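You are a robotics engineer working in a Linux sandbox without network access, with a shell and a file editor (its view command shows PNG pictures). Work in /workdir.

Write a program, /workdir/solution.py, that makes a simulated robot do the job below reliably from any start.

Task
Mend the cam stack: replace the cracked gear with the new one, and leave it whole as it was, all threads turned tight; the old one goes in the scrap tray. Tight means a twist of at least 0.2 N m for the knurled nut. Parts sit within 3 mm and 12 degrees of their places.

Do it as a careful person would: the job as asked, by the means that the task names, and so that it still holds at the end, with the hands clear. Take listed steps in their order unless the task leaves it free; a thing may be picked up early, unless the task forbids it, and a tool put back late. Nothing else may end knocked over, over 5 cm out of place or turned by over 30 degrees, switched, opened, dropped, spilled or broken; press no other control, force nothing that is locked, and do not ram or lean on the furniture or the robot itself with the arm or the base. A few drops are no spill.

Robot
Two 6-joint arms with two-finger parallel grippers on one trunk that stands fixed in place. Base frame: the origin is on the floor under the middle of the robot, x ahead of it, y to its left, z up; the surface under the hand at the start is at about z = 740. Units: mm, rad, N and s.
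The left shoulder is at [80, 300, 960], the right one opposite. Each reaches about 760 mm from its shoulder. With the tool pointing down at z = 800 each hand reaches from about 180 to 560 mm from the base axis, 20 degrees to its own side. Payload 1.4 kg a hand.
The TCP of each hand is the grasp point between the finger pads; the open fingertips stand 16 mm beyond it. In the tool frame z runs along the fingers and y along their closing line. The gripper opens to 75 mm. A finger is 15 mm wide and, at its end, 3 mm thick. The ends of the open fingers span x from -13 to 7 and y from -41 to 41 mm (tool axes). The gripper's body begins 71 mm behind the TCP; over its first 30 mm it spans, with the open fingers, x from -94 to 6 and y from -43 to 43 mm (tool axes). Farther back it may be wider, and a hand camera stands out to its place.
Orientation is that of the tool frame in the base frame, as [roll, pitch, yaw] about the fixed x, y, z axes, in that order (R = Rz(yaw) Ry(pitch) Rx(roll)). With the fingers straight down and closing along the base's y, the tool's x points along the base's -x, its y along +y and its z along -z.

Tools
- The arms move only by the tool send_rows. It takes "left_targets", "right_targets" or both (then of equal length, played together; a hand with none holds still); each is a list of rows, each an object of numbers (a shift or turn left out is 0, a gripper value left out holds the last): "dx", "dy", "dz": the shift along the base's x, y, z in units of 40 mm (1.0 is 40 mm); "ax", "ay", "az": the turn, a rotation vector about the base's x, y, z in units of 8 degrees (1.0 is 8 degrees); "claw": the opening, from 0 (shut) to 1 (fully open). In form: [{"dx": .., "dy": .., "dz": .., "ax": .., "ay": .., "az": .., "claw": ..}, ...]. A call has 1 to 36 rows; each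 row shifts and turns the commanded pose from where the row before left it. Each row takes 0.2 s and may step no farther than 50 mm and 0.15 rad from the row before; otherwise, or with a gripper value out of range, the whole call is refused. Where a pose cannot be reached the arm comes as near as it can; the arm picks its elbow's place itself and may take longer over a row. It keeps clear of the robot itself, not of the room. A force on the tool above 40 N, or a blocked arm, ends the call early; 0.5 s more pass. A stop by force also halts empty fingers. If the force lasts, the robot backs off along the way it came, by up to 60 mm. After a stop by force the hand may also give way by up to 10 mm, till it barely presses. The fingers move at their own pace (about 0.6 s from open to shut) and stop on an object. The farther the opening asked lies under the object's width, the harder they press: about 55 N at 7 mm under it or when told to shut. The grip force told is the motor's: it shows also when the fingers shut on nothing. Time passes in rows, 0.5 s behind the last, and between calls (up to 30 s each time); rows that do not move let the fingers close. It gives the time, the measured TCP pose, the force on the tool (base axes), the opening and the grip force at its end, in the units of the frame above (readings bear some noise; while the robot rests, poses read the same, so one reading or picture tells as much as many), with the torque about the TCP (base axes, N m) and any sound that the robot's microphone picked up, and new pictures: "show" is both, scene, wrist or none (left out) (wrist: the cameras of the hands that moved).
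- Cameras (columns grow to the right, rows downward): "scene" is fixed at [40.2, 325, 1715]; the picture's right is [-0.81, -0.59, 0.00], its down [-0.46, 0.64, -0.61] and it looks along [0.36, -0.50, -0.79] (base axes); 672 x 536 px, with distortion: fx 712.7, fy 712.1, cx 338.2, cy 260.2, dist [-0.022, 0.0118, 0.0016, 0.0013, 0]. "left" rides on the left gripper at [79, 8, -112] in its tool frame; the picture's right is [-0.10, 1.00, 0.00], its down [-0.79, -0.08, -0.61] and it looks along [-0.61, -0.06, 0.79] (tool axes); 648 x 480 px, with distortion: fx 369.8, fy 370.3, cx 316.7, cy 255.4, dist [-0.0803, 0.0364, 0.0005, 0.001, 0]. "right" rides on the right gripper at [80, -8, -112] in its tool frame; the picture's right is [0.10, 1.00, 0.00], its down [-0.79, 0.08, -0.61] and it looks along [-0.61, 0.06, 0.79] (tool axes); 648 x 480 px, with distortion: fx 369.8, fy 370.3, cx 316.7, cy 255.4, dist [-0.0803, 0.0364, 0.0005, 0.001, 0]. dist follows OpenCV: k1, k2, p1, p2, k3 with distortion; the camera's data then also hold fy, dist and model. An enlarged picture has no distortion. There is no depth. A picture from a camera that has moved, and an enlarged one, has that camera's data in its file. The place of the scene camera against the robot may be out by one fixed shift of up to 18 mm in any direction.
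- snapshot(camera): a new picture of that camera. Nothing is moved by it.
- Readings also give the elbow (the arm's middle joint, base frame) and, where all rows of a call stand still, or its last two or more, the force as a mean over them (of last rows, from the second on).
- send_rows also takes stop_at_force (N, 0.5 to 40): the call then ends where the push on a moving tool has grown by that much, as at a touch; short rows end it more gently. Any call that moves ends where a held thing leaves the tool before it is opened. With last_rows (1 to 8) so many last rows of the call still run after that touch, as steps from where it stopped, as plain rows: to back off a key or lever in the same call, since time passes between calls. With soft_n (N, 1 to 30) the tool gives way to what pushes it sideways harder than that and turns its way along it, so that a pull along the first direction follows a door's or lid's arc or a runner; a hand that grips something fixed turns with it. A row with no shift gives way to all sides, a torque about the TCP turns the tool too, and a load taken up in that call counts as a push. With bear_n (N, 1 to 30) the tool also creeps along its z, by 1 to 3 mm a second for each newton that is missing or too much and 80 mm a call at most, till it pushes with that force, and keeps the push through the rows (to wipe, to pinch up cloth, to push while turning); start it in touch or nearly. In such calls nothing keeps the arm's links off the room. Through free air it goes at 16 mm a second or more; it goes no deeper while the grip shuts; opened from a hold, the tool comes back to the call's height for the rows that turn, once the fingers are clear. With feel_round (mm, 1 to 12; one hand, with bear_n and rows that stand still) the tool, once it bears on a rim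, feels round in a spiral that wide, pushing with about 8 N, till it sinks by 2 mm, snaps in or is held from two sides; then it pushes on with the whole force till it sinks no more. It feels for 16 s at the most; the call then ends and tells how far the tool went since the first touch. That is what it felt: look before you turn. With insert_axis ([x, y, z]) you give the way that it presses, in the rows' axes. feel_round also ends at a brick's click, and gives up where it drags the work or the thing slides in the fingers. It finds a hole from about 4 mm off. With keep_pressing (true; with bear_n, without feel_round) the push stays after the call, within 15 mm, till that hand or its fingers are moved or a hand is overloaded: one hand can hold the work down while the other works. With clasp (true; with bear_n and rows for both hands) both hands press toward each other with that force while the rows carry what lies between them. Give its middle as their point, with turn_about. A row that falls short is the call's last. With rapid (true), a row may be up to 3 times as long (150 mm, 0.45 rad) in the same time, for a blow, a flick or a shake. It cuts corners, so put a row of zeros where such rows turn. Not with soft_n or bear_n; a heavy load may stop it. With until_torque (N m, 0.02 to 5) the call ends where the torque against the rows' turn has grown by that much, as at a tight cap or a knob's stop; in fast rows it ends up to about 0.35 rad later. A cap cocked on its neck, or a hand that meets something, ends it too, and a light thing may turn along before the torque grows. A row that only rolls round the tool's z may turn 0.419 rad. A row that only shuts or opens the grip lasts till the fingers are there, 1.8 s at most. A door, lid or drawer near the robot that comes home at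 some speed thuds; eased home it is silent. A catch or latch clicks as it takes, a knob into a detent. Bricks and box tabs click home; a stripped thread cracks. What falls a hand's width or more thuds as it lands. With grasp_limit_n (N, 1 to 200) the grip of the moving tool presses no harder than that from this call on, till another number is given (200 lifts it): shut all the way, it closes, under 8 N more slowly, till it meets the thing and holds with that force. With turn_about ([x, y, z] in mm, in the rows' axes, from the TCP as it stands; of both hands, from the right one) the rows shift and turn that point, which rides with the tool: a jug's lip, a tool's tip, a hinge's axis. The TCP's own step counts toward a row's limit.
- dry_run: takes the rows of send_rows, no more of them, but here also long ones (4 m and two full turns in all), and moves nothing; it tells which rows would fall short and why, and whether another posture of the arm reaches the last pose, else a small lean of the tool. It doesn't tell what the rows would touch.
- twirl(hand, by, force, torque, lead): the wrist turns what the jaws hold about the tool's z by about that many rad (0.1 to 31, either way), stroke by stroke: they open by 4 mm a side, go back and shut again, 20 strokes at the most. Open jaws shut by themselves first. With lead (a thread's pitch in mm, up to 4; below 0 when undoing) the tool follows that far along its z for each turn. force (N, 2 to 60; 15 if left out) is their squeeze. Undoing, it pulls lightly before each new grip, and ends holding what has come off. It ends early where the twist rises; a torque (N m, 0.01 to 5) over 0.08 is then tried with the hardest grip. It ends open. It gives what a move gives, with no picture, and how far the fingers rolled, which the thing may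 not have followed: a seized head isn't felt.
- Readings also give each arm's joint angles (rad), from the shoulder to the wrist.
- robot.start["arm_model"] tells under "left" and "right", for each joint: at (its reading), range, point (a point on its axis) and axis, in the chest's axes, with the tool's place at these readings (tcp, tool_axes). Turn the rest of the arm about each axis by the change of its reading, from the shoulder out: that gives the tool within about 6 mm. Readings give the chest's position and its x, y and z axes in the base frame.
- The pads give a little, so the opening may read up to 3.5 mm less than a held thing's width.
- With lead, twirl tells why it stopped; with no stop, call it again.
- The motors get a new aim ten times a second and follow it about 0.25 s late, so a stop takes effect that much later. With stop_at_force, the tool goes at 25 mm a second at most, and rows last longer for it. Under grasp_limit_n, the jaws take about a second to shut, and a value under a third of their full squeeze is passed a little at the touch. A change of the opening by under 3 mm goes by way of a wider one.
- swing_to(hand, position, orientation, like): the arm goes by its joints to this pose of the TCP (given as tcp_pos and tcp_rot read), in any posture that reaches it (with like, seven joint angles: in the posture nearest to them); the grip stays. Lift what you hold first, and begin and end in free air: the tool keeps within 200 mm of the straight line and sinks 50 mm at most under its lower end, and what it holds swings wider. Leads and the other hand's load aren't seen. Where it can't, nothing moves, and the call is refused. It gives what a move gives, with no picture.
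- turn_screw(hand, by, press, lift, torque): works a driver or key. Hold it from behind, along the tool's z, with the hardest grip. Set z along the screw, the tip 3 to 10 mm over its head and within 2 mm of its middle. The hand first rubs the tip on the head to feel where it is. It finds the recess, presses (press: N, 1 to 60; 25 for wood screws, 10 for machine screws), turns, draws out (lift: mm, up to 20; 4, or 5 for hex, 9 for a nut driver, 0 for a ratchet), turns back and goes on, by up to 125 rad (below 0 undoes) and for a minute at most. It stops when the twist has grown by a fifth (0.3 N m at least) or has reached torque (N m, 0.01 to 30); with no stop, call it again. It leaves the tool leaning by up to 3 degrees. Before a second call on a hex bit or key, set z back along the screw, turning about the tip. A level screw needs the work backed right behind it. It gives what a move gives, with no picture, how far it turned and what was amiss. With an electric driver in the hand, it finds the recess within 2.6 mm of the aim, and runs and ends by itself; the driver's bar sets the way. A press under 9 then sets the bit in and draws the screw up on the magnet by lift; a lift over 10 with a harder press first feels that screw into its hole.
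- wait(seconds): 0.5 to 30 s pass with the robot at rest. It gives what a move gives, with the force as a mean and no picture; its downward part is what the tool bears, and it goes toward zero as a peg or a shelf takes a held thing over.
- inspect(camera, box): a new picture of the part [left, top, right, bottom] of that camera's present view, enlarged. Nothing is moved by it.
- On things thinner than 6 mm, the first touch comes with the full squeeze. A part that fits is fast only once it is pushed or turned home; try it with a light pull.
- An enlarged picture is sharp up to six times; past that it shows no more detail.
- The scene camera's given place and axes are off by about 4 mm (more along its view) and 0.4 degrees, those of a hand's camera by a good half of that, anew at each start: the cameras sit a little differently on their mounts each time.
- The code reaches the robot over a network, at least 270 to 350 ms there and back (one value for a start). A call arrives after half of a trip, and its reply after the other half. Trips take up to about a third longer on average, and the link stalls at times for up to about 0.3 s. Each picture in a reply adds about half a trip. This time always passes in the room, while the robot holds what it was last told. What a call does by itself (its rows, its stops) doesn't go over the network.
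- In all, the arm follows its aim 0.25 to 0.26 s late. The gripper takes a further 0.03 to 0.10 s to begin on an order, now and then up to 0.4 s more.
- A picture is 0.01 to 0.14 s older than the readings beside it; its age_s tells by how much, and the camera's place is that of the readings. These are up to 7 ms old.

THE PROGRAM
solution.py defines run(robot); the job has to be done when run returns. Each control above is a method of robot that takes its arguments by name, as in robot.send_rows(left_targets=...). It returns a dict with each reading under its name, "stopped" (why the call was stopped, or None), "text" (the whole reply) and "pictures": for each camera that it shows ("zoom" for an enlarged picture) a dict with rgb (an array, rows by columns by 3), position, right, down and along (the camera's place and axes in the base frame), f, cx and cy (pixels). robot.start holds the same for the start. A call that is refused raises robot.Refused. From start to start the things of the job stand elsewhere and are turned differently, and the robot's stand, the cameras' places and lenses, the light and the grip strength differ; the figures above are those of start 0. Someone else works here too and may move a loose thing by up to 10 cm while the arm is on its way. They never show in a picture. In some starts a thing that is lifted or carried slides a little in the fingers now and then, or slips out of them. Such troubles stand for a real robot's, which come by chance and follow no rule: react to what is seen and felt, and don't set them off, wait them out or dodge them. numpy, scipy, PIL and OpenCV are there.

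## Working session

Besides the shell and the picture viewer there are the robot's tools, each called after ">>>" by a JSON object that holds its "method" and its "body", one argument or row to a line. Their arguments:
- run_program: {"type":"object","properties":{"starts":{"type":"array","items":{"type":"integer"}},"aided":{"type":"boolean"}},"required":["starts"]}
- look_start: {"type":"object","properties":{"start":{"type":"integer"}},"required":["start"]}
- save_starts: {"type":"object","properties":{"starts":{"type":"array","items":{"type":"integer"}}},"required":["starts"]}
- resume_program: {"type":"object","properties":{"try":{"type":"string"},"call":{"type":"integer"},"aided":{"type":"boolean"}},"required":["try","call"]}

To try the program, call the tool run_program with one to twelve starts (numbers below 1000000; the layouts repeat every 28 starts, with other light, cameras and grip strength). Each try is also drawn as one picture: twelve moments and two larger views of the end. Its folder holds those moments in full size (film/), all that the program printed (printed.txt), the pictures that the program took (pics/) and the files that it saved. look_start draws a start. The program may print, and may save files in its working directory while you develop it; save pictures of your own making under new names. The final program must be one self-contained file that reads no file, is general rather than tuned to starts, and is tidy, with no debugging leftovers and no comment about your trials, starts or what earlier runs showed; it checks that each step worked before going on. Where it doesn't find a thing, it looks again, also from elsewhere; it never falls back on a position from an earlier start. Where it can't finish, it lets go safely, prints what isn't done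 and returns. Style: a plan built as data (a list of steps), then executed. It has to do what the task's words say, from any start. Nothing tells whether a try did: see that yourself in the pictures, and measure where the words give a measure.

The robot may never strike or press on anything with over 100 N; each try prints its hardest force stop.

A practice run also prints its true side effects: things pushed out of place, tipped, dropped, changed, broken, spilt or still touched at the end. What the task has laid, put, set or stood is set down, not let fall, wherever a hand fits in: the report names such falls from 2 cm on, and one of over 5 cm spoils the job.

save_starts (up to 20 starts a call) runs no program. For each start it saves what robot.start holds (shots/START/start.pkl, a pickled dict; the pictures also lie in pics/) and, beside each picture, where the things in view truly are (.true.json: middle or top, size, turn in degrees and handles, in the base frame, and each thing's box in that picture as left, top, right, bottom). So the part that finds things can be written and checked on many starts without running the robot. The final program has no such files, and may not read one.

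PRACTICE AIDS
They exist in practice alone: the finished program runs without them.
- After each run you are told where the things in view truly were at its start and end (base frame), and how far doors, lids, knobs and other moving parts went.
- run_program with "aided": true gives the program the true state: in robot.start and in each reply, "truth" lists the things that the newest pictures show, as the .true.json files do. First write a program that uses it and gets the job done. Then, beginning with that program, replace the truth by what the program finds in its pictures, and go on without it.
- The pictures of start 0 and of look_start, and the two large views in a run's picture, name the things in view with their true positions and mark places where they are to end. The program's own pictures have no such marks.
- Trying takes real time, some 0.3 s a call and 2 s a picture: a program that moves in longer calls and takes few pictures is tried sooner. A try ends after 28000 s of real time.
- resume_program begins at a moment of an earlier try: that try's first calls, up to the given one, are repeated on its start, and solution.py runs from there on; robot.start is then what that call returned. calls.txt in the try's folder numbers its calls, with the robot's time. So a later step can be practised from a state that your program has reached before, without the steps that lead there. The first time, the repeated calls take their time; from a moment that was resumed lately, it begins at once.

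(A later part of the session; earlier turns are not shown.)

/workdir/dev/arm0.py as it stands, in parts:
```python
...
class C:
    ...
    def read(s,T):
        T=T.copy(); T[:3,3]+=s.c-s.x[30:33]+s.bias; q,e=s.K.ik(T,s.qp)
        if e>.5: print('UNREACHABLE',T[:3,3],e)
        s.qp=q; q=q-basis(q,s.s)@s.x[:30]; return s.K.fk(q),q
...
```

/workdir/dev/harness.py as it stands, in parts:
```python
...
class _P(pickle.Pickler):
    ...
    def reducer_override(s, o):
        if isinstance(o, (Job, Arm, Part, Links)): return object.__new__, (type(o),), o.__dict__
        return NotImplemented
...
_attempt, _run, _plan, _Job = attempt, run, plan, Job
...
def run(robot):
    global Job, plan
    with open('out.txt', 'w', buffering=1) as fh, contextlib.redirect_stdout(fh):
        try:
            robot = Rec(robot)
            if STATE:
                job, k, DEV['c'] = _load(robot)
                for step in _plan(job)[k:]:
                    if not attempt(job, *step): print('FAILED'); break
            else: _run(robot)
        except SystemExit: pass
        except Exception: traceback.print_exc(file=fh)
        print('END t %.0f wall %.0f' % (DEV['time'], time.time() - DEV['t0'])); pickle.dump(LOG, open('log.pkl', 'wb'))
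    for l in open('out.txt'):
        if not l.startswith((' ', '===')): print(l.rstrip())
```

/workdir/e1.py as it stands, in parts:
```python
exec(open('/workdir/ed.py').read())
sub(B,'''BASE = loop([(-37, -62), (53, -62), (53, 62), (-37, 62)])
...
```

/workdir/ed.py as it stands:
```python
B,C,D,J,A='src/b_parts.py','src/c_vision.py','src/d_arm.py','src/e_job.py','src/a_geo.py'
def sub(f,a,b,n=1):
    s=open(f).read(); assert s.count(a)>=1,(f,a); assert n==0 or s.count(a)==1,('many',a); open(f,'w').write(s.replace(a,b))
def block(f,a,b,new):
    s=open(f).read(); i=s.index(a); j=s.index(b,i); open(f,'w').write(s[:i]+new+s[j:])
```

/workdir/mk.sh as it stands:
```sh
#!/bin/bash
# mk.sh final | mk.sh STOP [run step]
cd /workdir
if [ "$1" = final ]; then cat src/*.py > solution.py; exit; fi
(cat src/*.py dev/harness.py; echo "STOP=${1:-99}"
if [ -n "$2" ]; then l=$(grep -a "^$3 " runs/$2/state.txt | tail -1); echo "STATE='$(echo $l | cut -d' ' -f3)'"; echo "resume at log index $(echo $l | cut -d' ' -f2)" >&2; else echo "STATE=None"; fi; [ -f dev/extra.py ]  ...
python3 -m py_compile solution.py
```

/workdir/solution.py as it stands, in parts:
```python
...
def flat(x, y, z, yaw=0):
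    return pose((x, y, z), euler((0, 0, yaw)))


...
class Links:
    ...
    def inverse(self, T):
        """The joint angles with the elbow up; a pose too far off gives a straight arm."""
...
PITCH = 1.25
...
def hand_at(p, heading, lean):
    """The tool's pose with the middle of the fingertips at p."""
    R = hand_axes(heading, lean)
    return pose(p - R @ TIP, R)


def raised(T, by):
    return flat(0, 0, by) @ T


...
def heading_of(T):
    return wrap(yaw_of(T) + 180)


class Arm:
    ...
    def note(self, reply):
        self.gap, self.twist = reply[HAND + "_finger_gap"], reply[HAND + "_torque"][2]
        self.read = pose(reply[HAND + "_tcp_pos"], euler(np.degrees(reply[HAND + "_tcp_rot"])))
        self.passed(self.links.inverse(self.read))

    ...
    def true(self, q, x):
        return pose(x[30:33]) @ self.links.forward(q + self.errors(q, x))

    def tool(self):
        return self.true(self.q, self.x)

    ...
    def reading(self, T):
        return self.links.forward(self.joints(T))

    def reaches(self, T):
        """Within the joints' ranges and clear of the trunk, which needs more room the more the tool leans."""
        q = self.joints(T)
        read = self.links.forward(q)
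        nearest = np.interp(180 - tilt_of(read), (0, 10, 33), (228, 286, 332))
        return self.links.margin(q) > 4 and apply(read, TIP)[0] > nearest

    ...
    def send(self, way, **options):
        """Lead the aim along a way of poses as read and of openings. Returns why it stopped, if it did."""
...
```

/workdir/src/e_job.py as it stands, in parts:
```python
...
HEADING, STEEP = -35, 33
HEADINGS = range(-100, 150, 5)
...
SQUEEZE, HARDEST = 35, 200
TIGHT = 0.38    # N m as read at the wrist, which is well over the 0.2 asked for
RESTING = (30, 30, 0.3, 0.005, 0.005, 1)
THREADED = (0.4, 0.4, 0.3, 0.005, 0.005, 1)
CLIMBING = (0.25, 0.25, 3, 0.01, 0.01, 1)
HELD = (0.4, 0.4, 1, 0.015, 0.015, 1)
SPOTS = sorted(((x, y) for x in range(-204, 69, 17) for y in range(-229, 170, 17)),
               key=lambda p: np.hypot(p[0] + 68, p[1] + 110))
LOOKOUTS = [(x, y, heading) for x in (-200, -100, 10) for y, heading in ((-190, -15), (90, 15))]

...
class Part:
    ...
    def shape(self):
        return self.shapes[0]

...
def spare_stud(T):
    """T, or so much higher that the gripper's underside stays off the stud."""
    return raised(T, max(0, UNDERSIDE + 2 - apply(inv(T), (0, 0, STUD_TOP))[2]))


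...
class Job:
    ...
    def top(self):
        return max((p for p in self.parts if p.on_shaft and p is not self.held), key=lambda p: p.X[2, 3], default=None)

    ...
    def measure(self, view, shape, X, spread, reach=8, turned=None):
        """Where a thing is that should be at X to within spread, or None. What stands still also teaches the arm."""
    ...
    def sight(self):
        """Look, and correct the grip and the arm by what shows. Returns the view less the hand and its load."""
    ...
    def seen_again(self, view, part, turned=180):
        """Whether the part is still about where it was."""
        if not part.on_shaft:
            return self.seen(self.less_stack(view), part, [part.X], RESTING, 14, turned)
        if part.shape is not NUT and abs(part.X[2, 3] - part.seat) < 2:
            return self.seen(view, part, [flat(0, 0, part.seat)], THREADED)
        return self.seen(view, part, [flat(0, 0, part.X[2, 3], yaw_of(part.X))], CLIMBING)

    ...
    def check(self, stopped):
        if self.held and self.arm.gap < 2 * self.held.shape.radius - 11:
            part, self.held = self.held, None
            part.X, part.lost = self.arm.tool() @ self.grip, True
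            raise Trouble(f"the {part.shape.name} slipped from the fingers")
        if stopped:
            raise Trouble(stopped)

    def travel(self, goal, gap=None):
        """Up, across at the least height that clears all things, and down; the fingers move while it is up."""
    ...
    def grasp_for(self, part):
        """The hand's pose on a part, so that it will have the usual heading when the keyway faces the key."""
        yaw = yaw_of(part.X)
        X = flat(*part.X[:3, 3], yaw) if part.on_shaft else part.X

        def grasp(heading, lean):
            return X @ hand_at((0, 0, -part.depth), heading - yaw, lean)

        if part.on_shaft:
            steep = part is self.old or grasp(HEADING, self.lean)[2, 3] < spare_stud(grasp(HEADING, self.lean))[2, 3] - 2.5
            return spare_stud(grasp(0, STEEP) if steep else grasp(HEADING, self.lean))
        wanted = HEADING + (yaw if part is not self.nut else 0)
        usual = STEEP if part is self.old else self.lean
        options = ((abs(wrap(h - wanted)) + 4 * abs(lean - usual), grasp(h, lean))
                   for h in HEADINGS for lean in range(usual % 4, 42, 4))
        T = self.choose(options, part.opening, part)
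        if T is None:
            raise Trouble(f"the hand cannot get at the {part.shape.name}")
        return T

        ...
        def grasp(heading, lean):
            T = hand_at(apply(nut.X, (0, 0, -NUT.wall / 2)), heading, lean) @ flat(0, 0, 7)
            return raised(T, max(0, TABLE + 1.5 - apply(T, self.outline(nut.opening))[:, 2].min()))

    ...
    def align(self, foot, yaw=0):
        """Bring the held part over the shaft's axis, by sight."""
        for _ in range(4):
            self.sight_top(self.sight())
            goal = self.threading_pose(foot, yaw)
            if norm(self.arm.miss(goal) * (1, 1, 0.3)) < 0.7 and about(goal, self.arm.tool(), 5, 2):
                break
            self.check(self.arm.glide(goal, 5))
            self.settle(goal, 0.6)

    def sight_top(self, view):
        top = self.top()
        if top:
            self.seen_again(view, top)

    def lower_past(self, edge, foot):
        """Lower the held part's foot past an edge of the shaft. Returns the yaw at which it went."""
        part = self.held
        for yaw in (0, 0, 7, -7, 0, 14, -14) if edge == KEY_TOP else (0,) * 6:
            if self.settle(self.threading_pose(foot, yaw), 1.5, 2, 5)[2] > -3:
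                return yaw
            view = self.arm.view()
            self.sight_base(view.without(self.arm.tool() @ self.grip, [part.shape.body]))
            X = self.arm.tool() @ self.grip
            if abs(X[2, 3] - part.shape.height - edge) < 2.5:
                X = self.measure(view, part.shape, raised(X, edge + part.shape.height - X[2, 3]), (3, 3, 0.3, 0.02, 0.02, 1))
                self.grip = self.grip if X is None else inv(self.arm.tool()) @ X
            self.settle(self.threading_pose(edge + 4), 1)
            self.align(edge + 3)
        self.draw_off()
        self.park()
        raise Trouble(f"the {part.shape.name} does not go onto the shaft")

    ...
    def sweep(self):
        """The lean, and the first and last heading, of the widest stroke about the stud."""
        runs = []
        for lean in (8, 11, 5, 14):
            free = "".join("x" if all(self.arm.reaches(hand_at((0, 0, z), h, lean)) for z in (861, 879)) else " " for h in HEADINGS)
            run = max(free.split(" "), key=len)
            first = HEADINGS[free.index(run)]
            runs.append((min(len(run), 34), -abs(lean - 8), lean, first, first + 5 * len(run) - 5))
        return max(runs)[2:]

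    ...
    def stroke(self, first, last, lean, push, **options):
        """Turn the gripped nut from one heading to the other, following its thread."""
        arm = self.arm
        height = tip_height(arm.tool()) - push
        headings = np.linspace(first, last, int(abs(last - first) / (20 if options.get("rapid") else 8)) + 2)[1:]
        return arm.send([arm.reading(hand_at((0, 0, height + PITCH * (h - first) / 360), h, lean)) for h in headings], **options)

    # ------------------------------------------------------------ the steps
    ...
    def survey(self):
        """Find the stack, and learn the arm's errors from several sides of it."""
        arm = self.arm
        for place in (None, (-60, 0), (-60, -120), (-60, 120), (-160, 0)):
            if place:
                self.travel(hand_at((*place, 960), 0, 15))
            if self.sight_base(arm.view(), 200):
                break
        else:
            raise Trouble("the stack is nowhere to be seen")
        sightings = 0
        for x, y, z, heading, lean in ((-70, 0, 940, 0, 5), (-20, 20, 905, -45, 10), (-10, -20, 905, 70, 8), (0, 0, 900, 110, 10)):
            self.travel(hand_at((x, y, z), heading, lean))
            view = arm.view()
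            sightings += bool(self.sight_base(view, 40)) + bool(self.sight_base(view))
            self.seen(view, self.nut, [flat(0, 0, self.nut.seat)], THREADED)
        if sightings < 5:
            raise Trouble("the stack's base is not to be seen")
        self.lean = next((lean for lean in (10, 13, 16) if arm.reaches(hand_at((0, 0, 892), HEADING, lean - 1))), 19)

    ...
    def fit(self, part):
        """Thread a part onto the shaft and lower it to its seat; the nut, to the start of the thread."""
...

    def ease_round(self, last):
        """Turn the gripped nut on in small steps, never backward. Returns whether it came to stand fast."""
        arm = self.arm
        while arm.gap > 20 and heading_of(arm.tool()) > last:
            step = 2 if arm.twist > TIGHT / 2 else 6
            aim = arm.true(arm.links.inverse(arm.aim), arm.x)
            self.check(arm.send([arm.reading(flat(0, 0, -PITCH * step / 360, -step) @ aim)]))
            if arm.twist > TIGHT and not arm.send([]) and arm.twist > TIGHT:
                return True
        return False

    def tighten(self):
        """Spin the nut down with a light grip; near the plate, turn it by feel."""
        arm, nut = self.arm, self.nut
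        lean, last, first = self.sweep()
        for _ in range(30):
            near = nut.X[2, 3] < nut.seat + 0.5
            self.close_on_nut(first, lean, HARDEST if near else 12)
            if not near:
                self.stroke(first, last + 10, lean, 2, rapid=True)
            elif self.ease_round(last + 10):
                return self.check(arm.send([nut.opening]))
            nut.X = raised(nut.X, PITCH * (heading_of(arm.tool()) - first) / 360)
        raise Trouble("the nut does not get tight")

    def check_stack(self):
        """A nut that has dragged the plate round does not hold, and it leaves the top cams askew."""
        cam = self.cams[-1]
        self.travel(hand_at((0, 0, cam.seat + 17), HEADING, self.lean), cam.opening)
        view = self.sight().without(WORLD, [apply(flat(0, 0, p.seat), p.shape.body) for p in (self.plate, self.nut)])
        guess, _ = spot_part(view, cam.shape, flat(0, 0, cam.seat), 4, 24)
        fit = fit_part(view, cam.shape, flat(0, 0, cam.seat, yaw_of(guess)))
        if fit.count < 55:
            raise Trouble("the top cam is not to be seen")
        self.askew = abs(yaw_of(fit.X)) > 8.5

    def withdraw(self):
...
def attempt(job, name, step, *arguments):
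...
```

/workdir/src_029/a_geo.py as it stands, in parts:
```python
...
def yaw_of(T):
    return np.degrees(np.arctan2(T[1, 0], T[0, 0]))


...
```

```bash
cd /workdir && cp -r src src_031 && python3 - <<'EOF'
exec(open('/workdir/ed.py').read())
block(J,"    def ease_round","    def tighten",'''    def ease_round(self, last):
        """Turn the gripped nut on in small steps, never backward. Returns whether it came to stand fast."""
        arm, twists = self.arm, [0]
        while arm.gap > 20 and heading_of(arm.tool()) > last:
            step = 2 if arm.twist > TIGHT / 2 else 6
            aim = arm.true(arm.links.inverse(arm.aim), arm.x)
            self.check(arm.send([arm.reading(flat(0, 0, -PITCH * step / 360, -step) @ aim)]))
            twists.append(arm.twist)
            if arm.twist > TIGHT:
                self.check(arm.send([]))
            if arm.twist > TIGHT or min(twists[-6:]) > SLIPPING:
                return True
        return False

''')
sub(J,"TIGHT = 0.38    # N m as read at the wrist, which is well over the 0.2 asked for\n",
"TIGHT, SLIPPING = 0.38, 0.3     # N m at the wrist: enough at once, and enough if weak fingers slip at it for long\n")
sub(J,"            self.sight_top(self.sight())\n","            view, top = self.sight(), self.top()\n            if top:\n                self.seen_again(view, top)\n")
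block(J,"    def sight_top","    def lower_past","")
sub(J,"""                X = self.measure(view, part.shape, raised(X, edge + part.shape.height - X[2, 3]), (3, 3, 0.3, 0.02, 0.02, 1))
""","""                X = self.measure(view, part.shape, raised(X, edge + part.shape.height - X[2, 3]), PERCHED)
""")
sub(J,"HELD = (0.4,","PERCHED = (3, 3, 0.3, 0.02, 0.02, 1)\nHELD = (0.4,")
sub(J,"RESTING = (30,","# How well a thing's pose is known: mm along x, y and z, then rad about them.\nRESTING = (30,")
sub(J,"""            free = "".join("x" if all(self.arm.reaches(hand_at((0, 0, z), h, lean)) for z in (861, 879)) else " " for h in HEADINGS)
""","""            free = "".join("x" if all(self.arm.reaches(hand_at((0, 0, z), h, lean)) for z in (861, 879)) else " "
                           for h in HEADINGS)
""")
sub(J,"""        return arm.send([arm.reading(hand_at((0, 0, height + PITCH * (h - first) / 360), h, lean)) for h in headings], **options)
""","""        way = [hand_at((0, 0, height + PITCH * (h - first) / 360), h, lean) for h in headings]
        return arm.send([arm.reading(T) for T in way], **options)
""")
sub(J,"""        for x, y, z, heading, lean in ((-70, 0, 940, 0, 5), (-20, 20, 905, -45, 10), (-10, -20, 905, 70, 8), (0, 0, 900, 110, 10)):
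            self.travel(hand_at((x, y, z), heading, lean))
""","""        for sighting in SIGHTINGS:
            self.travel(hand_at(*sighting))
""")
sub(J,"        sightings = 0\n","        count = 0\n")
sub(J,"            sightings += bool(","            count += bool(")
sub(J,"        if sightings < 5:","        if count < 5:")
sub(J,"LOOKOUTS = [","SIGHTINGS = [((-70, 0, 940), 0, 5), ((-20, 20, 905), -45, 10), ((-10, -20, 905), 70, 8), ((0, 0, 900), 110, 10)]\nLOOKOUTS = [")
sub(J,"""            steep = part is self.old or grasp(HEADING, self.lean)[2, 3] < spare_stud(grasp(HEADING, self.lean))[2, 3] - 2.5
            return spare_stud(grasp(0, STEEP) if steep else grasp(HEADING, self.lean))
""","""            T = grasp(HEADING, self.lean)
            return spare_stud(grasp(0, STEEP) if part is self.old or T[2, 3] < spare_stud(T)[2, 3] - 2.5 else T)
""")
sub('dev/harness.py',"""                for step in _plan(job)[k:]:
                    if not attempt(job, *step): print('FAILED'); break
""","""                k = min(k, 24) if k >= 0 else 24; job.askew = False; job.arm.note(robot.start)
                Job = lambda robot: job; plan = lambda job: _plan(job)[k:]
                _run(robot)
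""")
EOF
awk 'length>120{print FILENAME": "FNR": "length}' src/*.py; sed -n 395,425p src/e_job.py; ./mk.sh 99 025_start107 25; tail -c 300 solution.py; tail -3 runs/025_start107/calls.txt
```

```text
            self.travel(raised(T, 20))
            self.settle(T, 1.5, 2)
            self.release()
        finally:
            self.held = None
        self.check(arm.glide(raised(T, 45), 20))

    def draw_off(self):
        """Lift the held part off the shaft."""
        part, T = self.held, self.arm.tool()
        X = T @ self.grip
        goal = flat(-X[0, 3], -X[1, 3], STUD_TOP + 9 + part.shape.height - X[2, 3]) @ T
        self.check(self.arm.glide(goal, 9))
        if self.arm.miss(goal)[2] > 4 and self.settle(goal)[2] > 4:
            self.release()
            part.lost = True
            raise Trouble(f"the {part.shape.name} sticks on the shaft")

    def held_at(self, x, y, floor, heading, tilt=0):
        """The hand's pose, with that heading, that rests the part on this floor, level or tilted by more lean."""
        shape = self.held.shape
        X = flat(x, y, floor + shape.height + shape.radius * abs(np.sin(rad(tilt))), heading)
        return X @ pose(R=euler((0, -tilt, 0))) @ flat(0, 0, 0, -heading_of(inv(self.grip))) @ inv(self.grip)

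    def preview(self, T, shape, X):
        """Go where the camera sees past the load to X, with the hand turned as in T, and look."""
        views = self.facing(T[:3, :3], shape, X)
        T = self.choose(((50 * k, T) for k, T in enumerate(views)), self.arm.gap)
        self.travel(raised(views[-1], 40) if T is None else T)
        return self.less_stack(self.sight())

34SFxmhfKxFconlhmE2UL5VINyFndGgnTUUJ3HGpHY4YXsrel73vIP8SKyLmHtodudXApkqerDc6rnasu7uX/w0s7Uz5DQH7Jo8bx39D3C8UH5xWk7mg2LjMYVuaJev5HGXyBaFbU8cUxw8nQof5F5IocRAU8bRLscSFHFU/CouseW7Vv7AozpN427/gmMn1kxfm5Z4QsLxuEC4+UwKy7qjfElPgY7ZkYH71JhibDCEmm5KcoKi/0XY7QGyi7tKTnWWTzUQ2VjjPWpsZYB4ixPfSWeWmyMx398/l8WaXkQ'
641 1104.6 s send_rows
642 1106.0 s send_rows
643 1107.3 s send_rowsresume at log index 640
```

>>> {"method": "resume_program", "body": {
  "try": "025_start107",
  "call": 640,
  "aided": true
}}

```text
start 107: the program ran to its end; ended at 1102 s after 0 calls; force stops 0; side effects: none; picture: runs/032_start107/film.png
truly, at the start (base frame, mm): new gear middle [383.0, 73.0, 748.0], turned 137.0 degrees; pattern cam middle [464.0, -80.0, 795.0], turned -90.0 degrees; pattern cam middle [464.0, -81.0, 805.0], turned -90.0 degrees; pattern cam middle [464.0, -80.0, 815.0], turned -90.0 degrees; pattern cam middle [464.0, -80.0, 825.0], turned -90.0 degrees; pattern cam middle [464.0, -80.0, 835.0], turned -90.0 degrees; pattern cam middle [464.0, -81.0, 845.0], turned -90.0 degrees; pressure plate middle [464.0, -80.0, 854.0], turned -90.0 degrees; knurled nut middle [464.0, -80.0, 865.0], turned -90.0 degrees; cracked gear middle [464.0, -80.0, 782.0], turned -90.0 degrees; scrap top [538.0, 77.0, 744.0], turned -101.0 degrees; top end bell middle [449.0, 300.0, 764.0], turned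 -90.0 degrees; thick washer middle [419.0, 193.0, 744.0], turned -90.0 degrees; thick washer middle [474.0, 193.0, 744.0], turned -90.0 degrees; thumb nut middle [549.0, 300.0, 747.0], turned -90.0 degrees; thumb nut middle [549.0, 360.0, 747.0], turned -90.0 degrees
truly, at the end (base frame, mm): new gear middle [464.0, -80.0, 782.0], turned -91.0 degrees; pattern cam middle [464.0, -80.0, 795.0], turned -90.0 degrees; pattern cam middle [464.0, -82.0, 805.0], turned -90.0 degrees; pattern cam middle [464.0, -80.0, 815.0], turned -90.0 degrees; pattern cam middle [464.0, -80.0, 825.0], turned -89.0 degrees; pattern cam middle [464.0, -80.0, 835.0], turned -90.0 degrees; pattern cam middle [464.0, -81.0, 845.0], turned -87.0 degrees; pressure plate middle [464.0, -80.0, 854.0], turned 156.0 degrees; knurled nut middle [464.0, -80.0, 864.0], turned 91.0 degrees; cracked gear middle [542.0, 77.0, 752.0], turned -74.0 degrees; scrap top [538.0, 77.0, 744.0], turned -101.0 degrees; scrap tray middle [538.0, 77.0, 751.0], turned -101.0 degrees; thick washer middle [474.0, 193.0, 744.0], turned -90.0 degrees; thick washer middle [419.0, 193.0, 744.0], turned -90.0 degrees; brush cartridge middle [549.0, 185.0, 750.0], turned -90.0 degrees; top end bell middle [449.0, 300.0, 764.0], turned -90.0 degrees
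Traceback (most recent call last):
TypeError: isinstance() arg 2 must be a type, a tuple of types, or a union
END t 1102 wall 1798
```

```bash
cd /workdir && python3 - <<'EOF'
exec(open('/workdir/ed.py').read())
sub('dev/harness.py',"(Job, Arm, Part, Links)): return","(_Job, Arm, Part, Links)): return")
sub('dev/harness.py',"k = min(k, 24) if k >= 0 else 24;","k = k if 0 <= k < 25 else 23;")
EOF
./mk.sh 99 025_start107 25
```

```text
resume at log index 640
```

>>> {"method": "resume_program", "body": {
  "try": "025_start107",
  "call": 640,
  "aided": true
}}

```text
start 107: the program ran to its end; ended at 1136 s after 21 calls; force stops 0; side effects: none; picture: runs/033_start107/film.png
truly, at the start (base frame, mm): new gear middle [383.0, 73.0, 748.0], turned 137.0 degrees; pattern cam middle [464.0, -80.0, 795.0], turned -90.0 degrees; pattern cam middle [464.0, -81.0, 805.0], turned -90.0 degrees; pattern cam middle [464.0, -80.0, 815.0], turned -90.0 degrees; pattern cam middle [464.0, -80.0, 825.0], turned -90.0 degrees; pattern cam middle [464.0, -80.0, 835.0], turned -90.0 degrees; pattern cam middle [464.0, -81.0, 845.0], turned -90.0 degrees; pressure plate middle [464.0, -80.0, 854.0], turned -90.0 degrees; knurled nut middle [464.0, -80.0, 865.0], turned -90.0 degrees; cracked gear middle [464.0, -80.0, 782.0], turned -90.0 degrees; scrap top [538.0, 77.0, 744.0], turned -101.0 degrees; top end bell middle [449.0, 300.0, 764.0], turned -90.0 degrees; thick washer middle [419.0, 193.0, 744.0], turned -90.0 degrees; thick washer middle [474.0, 193.0, 744.0], turned -90.0 degrees; thumb nut middle [549.0, 300.0, 747.0], turned -90.0 degrees; thumb nut middle [549.0, 360.0, 747.0], turned -90.0 degrees
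truly, at the end (base frame, mm): new gear middle [464.0, -80.0, 782.0], turned -91.0 degrees; pattern cam middle [464.0, -80.0, 795.0], turned -92.0 degrees; pattern cam middle [464.0, -82.0, 805.0], turned -92.0 degrees; pattern cam middle [464.0, -80.0, 815.0], turned -92.0 degrees; pattern cam middle [464.0, -80.0, 825.0], turned -93.0 degrees; pattern cam middle [464.0, -81.0, 835.0], turned -97.0 degrees; pattern cam middle [464.0, -81.0, 845.0], turned -97.0 degrees; pressure plate middle [464.0, -80.0, 853.0], turned 142.0 degrees; knurled nut middle [464.0, -80.0, 864.0], turned 71.0 degrees; cracked gear middle [542.0, 77.0, 752.0], turned -74.0 degrees; scrap top [538.0, 77.0, 744.0], turned -101.0 degrees; top end bell middle [449.0, 300.0, 764.0], turned -90.0 degrees; thick washer middle [419.0, 193.0, 744.0], turned -90.0 degrees; thick washer middle [474.0, 193.0, 744.0], turned -90.0 degrees; scrap tray middle [538.0, 77.0, 751.0], turned -101.0 degrees; thumb nut middle [549.0, 360.0, 747.0], turned -90.0 degrees
TIGHT 71 142 -97 -97 -93 -92 -92 -92 -91 xyz 0,0,864 0,0,853 0,-1,845 0,-1,835
CHECK False -7.0 71 142 -97 -97 -93 -92 -92 -92 -91 xyz 0,0,864 0,0,853 0,-1,845 0,-1,835
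The cam stack is mended.
END t 1136 wall 62
```

```bash
cd /workdir && cut -c1-180 runs/033_start107/out.txt | grep -v "learn\|look"; grep -ah "^CHECK" runs/031_*/out.txt; for d in runs/031_*; do grep -a "orange cam \(thr\|climb\)" $d/out.txt | tail -1 | cut -c1-150; done
```

```text
=== 23 tighten the nut  call 0 t 1102 wall 1
  1 t1106 send n13 claw 41 {'rapid': True} -> tip [  1.1   0.4 864.1] h 140.7 lean 8.5 lead [-0.4 -2.   3.2] gap 40.8 F [ 1.  0. -1.] Mz -0.01 
     knurled nut climb spot 0.81 n 277 share 0.86 [  0.   -0.  869.8] [-0.6 -0.6 19.2] d [ 0.  -0.  -0.1] TRUE off [ 0.1 -0.1 -1.7] yaw -162 tilt 0
  3 t1108 send n2   -> tip [ -0.3  -1.2 865.4] h 140.1 lean 8.0 lead [ 0.3 -0.4  2.4] gap 40.8 F [-4. -3. -1.] Mz 0.03 
  4 t1109 send n3 claw 0 {'grasp_limit_n': 200} -> tip [  0.5  -0.4 865.4] h 140.5 lean 7.9 lead [-0.5 -1.1  0.3] gap 24.1 F [-2. -2.  0.] Mz -0.04 
  5 t1111 send n2   -> tip [  0.6  -0.7 865. ] h 136.3 lean 8.0 lead [-1.1 -0.7  0.6] gap 24.1 F [-7. -4. -1.] Mz 0.22 
  6 t1112 send n2   -> tip [  0.7  -0.4 865.3] h 134.3 lean 7.9 lead [-1.1 -1.2  0.4] gap 24.1 F [2. 1. 1.] Mz 0.12 
  7 t1113 send n2   -> tip [  0.8  -0.5 865.2] h 128.9 lean 7.9 lead [-1.3 -1.1  0.5] gap 24.1 F [2. 2. 1.] Mz 0.23 
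  8 t1115 send n2   -> tip [  0.8  -0.6 865.3] h 126.5 lean 7.9 lead [-1.4 -1.1  0.4] gap 24.1 F [-2. -1.  0.] Mz 0.20 
  9 t1116 send n2   -> tip [  0.7  -0.4 865.2] h 124.5 lean 8.0 lead [-1.4 -1.2  0.5] gap 24.1 F [-3. -1.  1.] Mz 0.20 
  10 t1117 send n2   -> tip [  0.7   0.  865.6] h 122.4 lean 7.9 lead [-1.4 -1.7  0.1] gap 24.1 F [2. 2. 0.] Mz 0.24 
  11 t1118 send n2   -> tip [  0.5   0.1 865.6] h 120.2 lean 7.8 lead [-1.3 -1.7  0.1] gap 24.1 F [5. 2. 2.] Mz 0.25 
  12 t1120 send n2   -> tip [  0.6  -0.5 865.4] h 119.8 lean 7.8 lead [-1.6 -0.8  0.4] gap 24.1 F [ 2. -1.  1.] Mz 0.43 
  13 t1121 send n1   -> tip [  0.6  -0.5 865.4] h 119.8 lean 7.8 lead [-1.6 -0.8  0.4] gap 24.1 F [ 2. -0.  1.] Mz 0.44 
  14 t1122 send n2 claw 41  -> tip [ -0.7  -1.1 865.5] h 117.2 lean 7.8 lead [-0.3 -0.3  0.1] gap 41.2 F [-2. -2. -1.] Mz 0.03 
TIGHT 71 142 -97 -97 -93 -92 -92 -92 -91 xyz 0,0,864 0,0,853 0,-1,845 0,-1,835
=== 24 check the stack  call 14 t 1122 wall 52
  15 t1128 send n23   -> tip [ -1.9   3.5 885.7] h -33.1 lean 10.2 lead [ 1.5 -2.9  0.3] gap 41.2 F [-3. -2. -1.] Mz 0.00 
  16 t1129 send n2 claw 63  -> tip [ -1.8   3.  885.8] h -33.1 lean 10.2 lead [ 1.2 -2.   0.3] gap 62.3 F [-1. -0.  1.] Mz 0.00 
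  17 t1130 send n2   -> tip [ -0.3   0.7 867.8] h -34.8 lean 10.1 lead [ 0.6 -2.1  3.3] gap 62.3 F [ 2.  0. -1.] Mz -0.02 
CHECK False -7.0 71 142 -97 -97 -93 -92 -92 -92 -91 xyz 0,0,864 0,0,853 0,-1,845 0,-1,835
=== -1 clear the hand  call 18 t 1130 wall 59
  19 t1133 send n7   -> tip [-146.5  -60.   928.4] h 0.4 lean 10.3 lead [-2.9 -1.1  1.5] gap 62.3 F [ 1.  0. -0.] Mz 0.01 
  20 t1135 send n2 claw 75  -> tip [-147.8  -59.8  927.8] h 0.7 lean 10.1 lead [-1.6 -1.2  2.1] gap 75.0 F [1. 1. 2.] Mz -0.01 
  21 t1136 send n2   -> tip [-150.1  -60.1  930.5] h 0.1 lean 10.2 lead [-2.2 -1.2  1.8] gap 75.0 F [ 2. -1.  1.] Mz 0.02 
The cam stack is mended.
END t 1136 wall 62
CHECK False 0.2 -103 -81 -90 -97 -90 -91 -91 -90 -89 xyz 0,0,865 0,0,854 0,-1,845 0,0,835
CHECK False -0.0 -104 -79 -90 -90 -90 -90 -90 -90 -91 xyz 0,0,865 0,0,854 0,-1,845 0,0,835
CHECK False -0.2 -118 -80 -90 -90 -90 -90 -90 -90 -90 xyz 0,0,865 0,0,854 0,-1,845 0,0,835
CHECK False -0.6 1 -89 -90 -91 -90 -91 -91 -91 -91 xyz 0,0,865 0,0,854 0,-1,845 0,0,835
CHECK False 0.4 -114 -79 -90 -90 -90 -90 -90 -90 -90 xyz 0,0,865 0,0,854 0,-1,845 0,0,835
CHECK False -0.3 -114 -81 -90 -91 -90 -90 -90 -90 -90 xyz 0,0,865 0,0,854 0,0,845 0,0,835
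CHECK False -0.5 -115 -77 -90 -90 -90 -90 -91 -90 -90 xyz 0,0,865 0,0,854 0,-1,845 0,0,835
CHECK False 0.3 -71 -81 -90 -90 -90 -90 -90 -90 -89 xyz 0,0,865 0,0,854 0,-1,845 0,0,835
CHECK False -0.0 -72 -80 -90 -90 -90 -90 -90 -90 -90 xyz 0,0,865 0,0,854 0,-1,845 0,0,835
CHECK False -0.1 -110 -80 -90 -90 -90 -90 -91 -90 -90 xyz 0,0,865 0,0,854 0,-1,845 0,0,835
CHECK False -0.0 -159 -78 -90 -90 -90 -90 -90 -90 -90 xyz 0,0,865 0,0,854 0,-1,845 0,-1,835
CHECK False -0.1 -65 -86 -90 -90 -90 -90 -90 -90 -90 xyz 0,0,865 0,0,854 0,-1,845 0,0,835
     orange cam thr spot 0.75 n 228 share 0.84 [ -0.1   0.1 850. ] [0.1 0.  0.3] d [-0.1  0.1 -0. ] TRUE off [-0.1  1.1 -0. ] yaw 0 tilt 0
     orange cam thr spot 0.72 n 230 share 0.85 [  0.1   0.  850. ] [ 0.1  0.  -0. ] d [0.1 0.  0. ] TRUE off [0.1 1.1 0. ] yaw -0 tilt 0
     orange cam thr spot 0.68 n 232 share 0.85 [ -0.3  -0.2 849.9] [ 0.1 -0.  -0.4] d [-0.3 -0.2 -0.1] TRUE off [-0.3  0.8 -0.1] yaw -0 tilt 0
     orange cam thr spot 0.74 n 241 share 0.86 [ -0.   -0.1 850. ] [ 0.1  0.  -0.2] d [-0.  -0.1 -0. ] TRUE off [-0.1  0.9 -0. ] yaw -0 tilt 0
     orange cam thr spot 0.74 n 243 share 0.88 [ -0.2  -0.2 850. ] [0.1 0.  0.3] d [-0.2 -0.2 -0. ] TRUE off [-0.2  0.8 -0. ] yaw 0 tilt 0
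     orange cam thr spot 0.74 n 247 share 0.87 [ -0.2   0.2 849.9] [0.1 0.  0.2] d [-0.2  0.2 -0.1] TRUE off [-0.2  1.3 -0.1] yaw 0 tilt 0
     orange cam thr spot 0.68 n 254 share 0.89 [  0.    0.1 850. ] [ 0.   0.  -0.2] d [ 0.   0.1 -0. ] TRUE off [ 0.   1.1 -0. ] yaw -0 tilt 0
     orange cam thr spot 0.75 n 257 share 0.90 [ -0.    0.1 850. ] [0.  0.  0.2] d [-0.   0.1 -0. ] TRUE off [-0.   1.1 -0. ] yaw 0 tilt 0
     orange cam thr spot 0.73 n 267 share 0.91 [ -0.1  -0.  849.9] [0.1 0.  0.3] d [-0.1 -0.  -0.1] TRUE off [-0.1  1.  -0.1] yaw 0 tilt 0
     orange cam thr spot 0.74 n 250 share 0.89 [ -0.2  -0.2 849.9] [ 0.1  0.  -0.1] d [-0.2 -0.2 -0.1] TRUE off [-0.2  0.8 -0.1] yaw -0 tilt 0
     orange cam thr spot 0.74 n 239 share 0.85 [ -0.3  -0.  849.9] [0.  0.  0.5] d [-0.3 -0.  -0.1] TRUE off [-0.3  1.  -0.1] yaw 0 tilt 0
     orange cam thr spot 0.76 n 228 share 0.84 [ -0.2  -0.1 849.9] [ 0.1  0.  -0. ] d [-0.2 -0.1 -0.1] TRUE off [-0.2  0.9 -0.1] yaw -0 tilt 0
```

```bash
cd /workdir && python3 - <<'EOF'
exec(open('/workdir/ed.py').read())
sub(J,"        self.askew = abs(yaw_of(fit.X)) > 8.5\n","        self.askew = abs(yaw_of(fit.X)) > 9.5 or yaw_of(fit.X) < yaw_of(cam.X) - 4\n        cam.X = flat(0, 0, cam.seat, yaw_of(fit.X))\n")
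EOF
./mk.sh 99 025_start107 25
```

```text
resume at log index 640
```

>>> {"method": "resume_program", "body": {
  "try": "025_start107",
  "call": 640,
  "aided": true
}}

```text
start 107: the program ran to its end; ended at 2127 s after 627 calls; force stops 0; side effects: none; picture: runs/034_start107/film.png
truly, at the start (base frame, mm): new gear middle [383.0, 73.0, 748.0], turned 137.0 degrees; pattern cam middle [464.0, -80.0, 795.0], turned -90.0 degrees; pattern cam middle [464.0, -81.0, 805.0], turned -90.0 degrees; pattern cam middle [464.0, -80.0, 815.0], turned -90.0 degrees; pattern cam middle [464.0, -80.0, 825.0], turned -90.0 degrees; pattern cam middle [464.0, -80.0, 835.0], turned -90.0 degrees; pattern cam middle [464.0, -81.0, 845.0], turned -90.0 degrees; pressure plate middle [464.0, -80.0, 854.0], turned -90.0 degrees; knurled nut middle [464.0, -80.0, 865.0], turned -90.0 degrees; cracked gear middle [464.0, -80.0, 782.0], turned -90.0 degrees; scrap top [538.0, 77.0, 744.0], turned -101.0 degrees; top end bell middle [449.0, 300.0, 764.0], turned -90.0 degrees; thick washer middle [419.0, 193.0, 744.0], turned -90.0 degrees; thick washer middle [474.0, 193.0, 744.0], turned -90.0 degrees; thumb nut middle [549.0, 300.0, 747.0], turned -90.0 degrees; thumb nut middle [549.0, 360.0, 747.0], turned -90.0 degrees
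truly, at the end (base frame, mm): new gear middle [464.0, -80.0, 782.0], turned -88.0 degrees; pattern cam middle [464.0, -80.0, 795.0], turned -90.0 degrees; pattern cam middle [464.0, -81.0, 805.0], turned -90.0 degrees; pattern cam middle [464.0, -80.0, 815.0], turned -90.0 degrees; pattern cam middle [464.0, -80.0, 825.0], turned -90.0 degrees; pattern cam middle [464.0, -80.0, 835.0], turned -90.0 degrees; pattern cam middle [464.0, -81.0, 845.0], turned -90.0 degrees; pressure plate middle [464.0, -80.0, 854.0], turned 175.0 degrees; knurled nut middle [464.0, -80.0, 865.0], turned 116.0 degrees; cracked gear middle [542.0, 77.0, 752.0], turned -74.0 degrees; scrap top [538.0, 77.0, 744.0], turned -101.0 degrees; top end bell middle [449.0, 300.0, 764.0], turned -90.0 degrees; thick washer middle [419.0, 193.0, 744.0], turned -90.0 degrees; thick washer middle [474.0, 193.0, 744.0], turned -90.0 degrees; scrap tray middle [538.0, 77.0, 751.0], turned -101.0 degrees; thumb nut middle [549.0, 360.0, 747.0], turned -90.0 degrees
TIGHT 71 142 -98 -98 -92 -92 -92 -91 -91 xyz 0,0,864 0,0,853 0,-1,845 0,-1,835
CHECK True -7.7 71 142 -98 -98 -92 -92 -92 -91 -91 xyz 0,0,864 0,0,853 0,-1,845 0,-1,835
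The cams were dragged askew, so the stack is built anew.
set cam 4 aside: the green cam slipped from the fingers
TIGHT 116 175 -90 -90 -90 -90 -90 -90 -88 xyz 0,0,865 0,0,854 0,-1,845 0,0,835
CHECK False -0.4 116 175 -90 -90 -90 -90 -90 -90 -88 xyz 0,0,865 0,0,854 0,-1,845 0,0,835
The cam stack is mended.
END t 2127 wall 1581
```

```bash
cd /workdir && ./mk.sh final && python3 -m py_compile solution.py && (python3 -m pyflakes solution.py 2>/dev/null || echo "no pyflakes"); grep -n "#" solution.py | grep -v -- "-----"; wc -l solution.py; cp solution.py tmp/final_v1.py
```

```text
no pyflakes
128:# The stack's frame has the base's axes, its origin on the floor under the shaft, the key toward -x.
129:# A part's frame lies in the middle of its top face, its keyway toward -x.
242:                   (-28, -37, 13.44), (-44, -47, 20.07), (-64, -60, 29)])   # tool z, far edge x, thickness
762:TIGHT, SLIPPING = 0.38, 0.3     # N m at the wrist: enough at once, and enough if weak fingers slip at it for long
763:# How well a thing's pose is known: mm along x, y and z, then rad about them.
1502 solution.py
```

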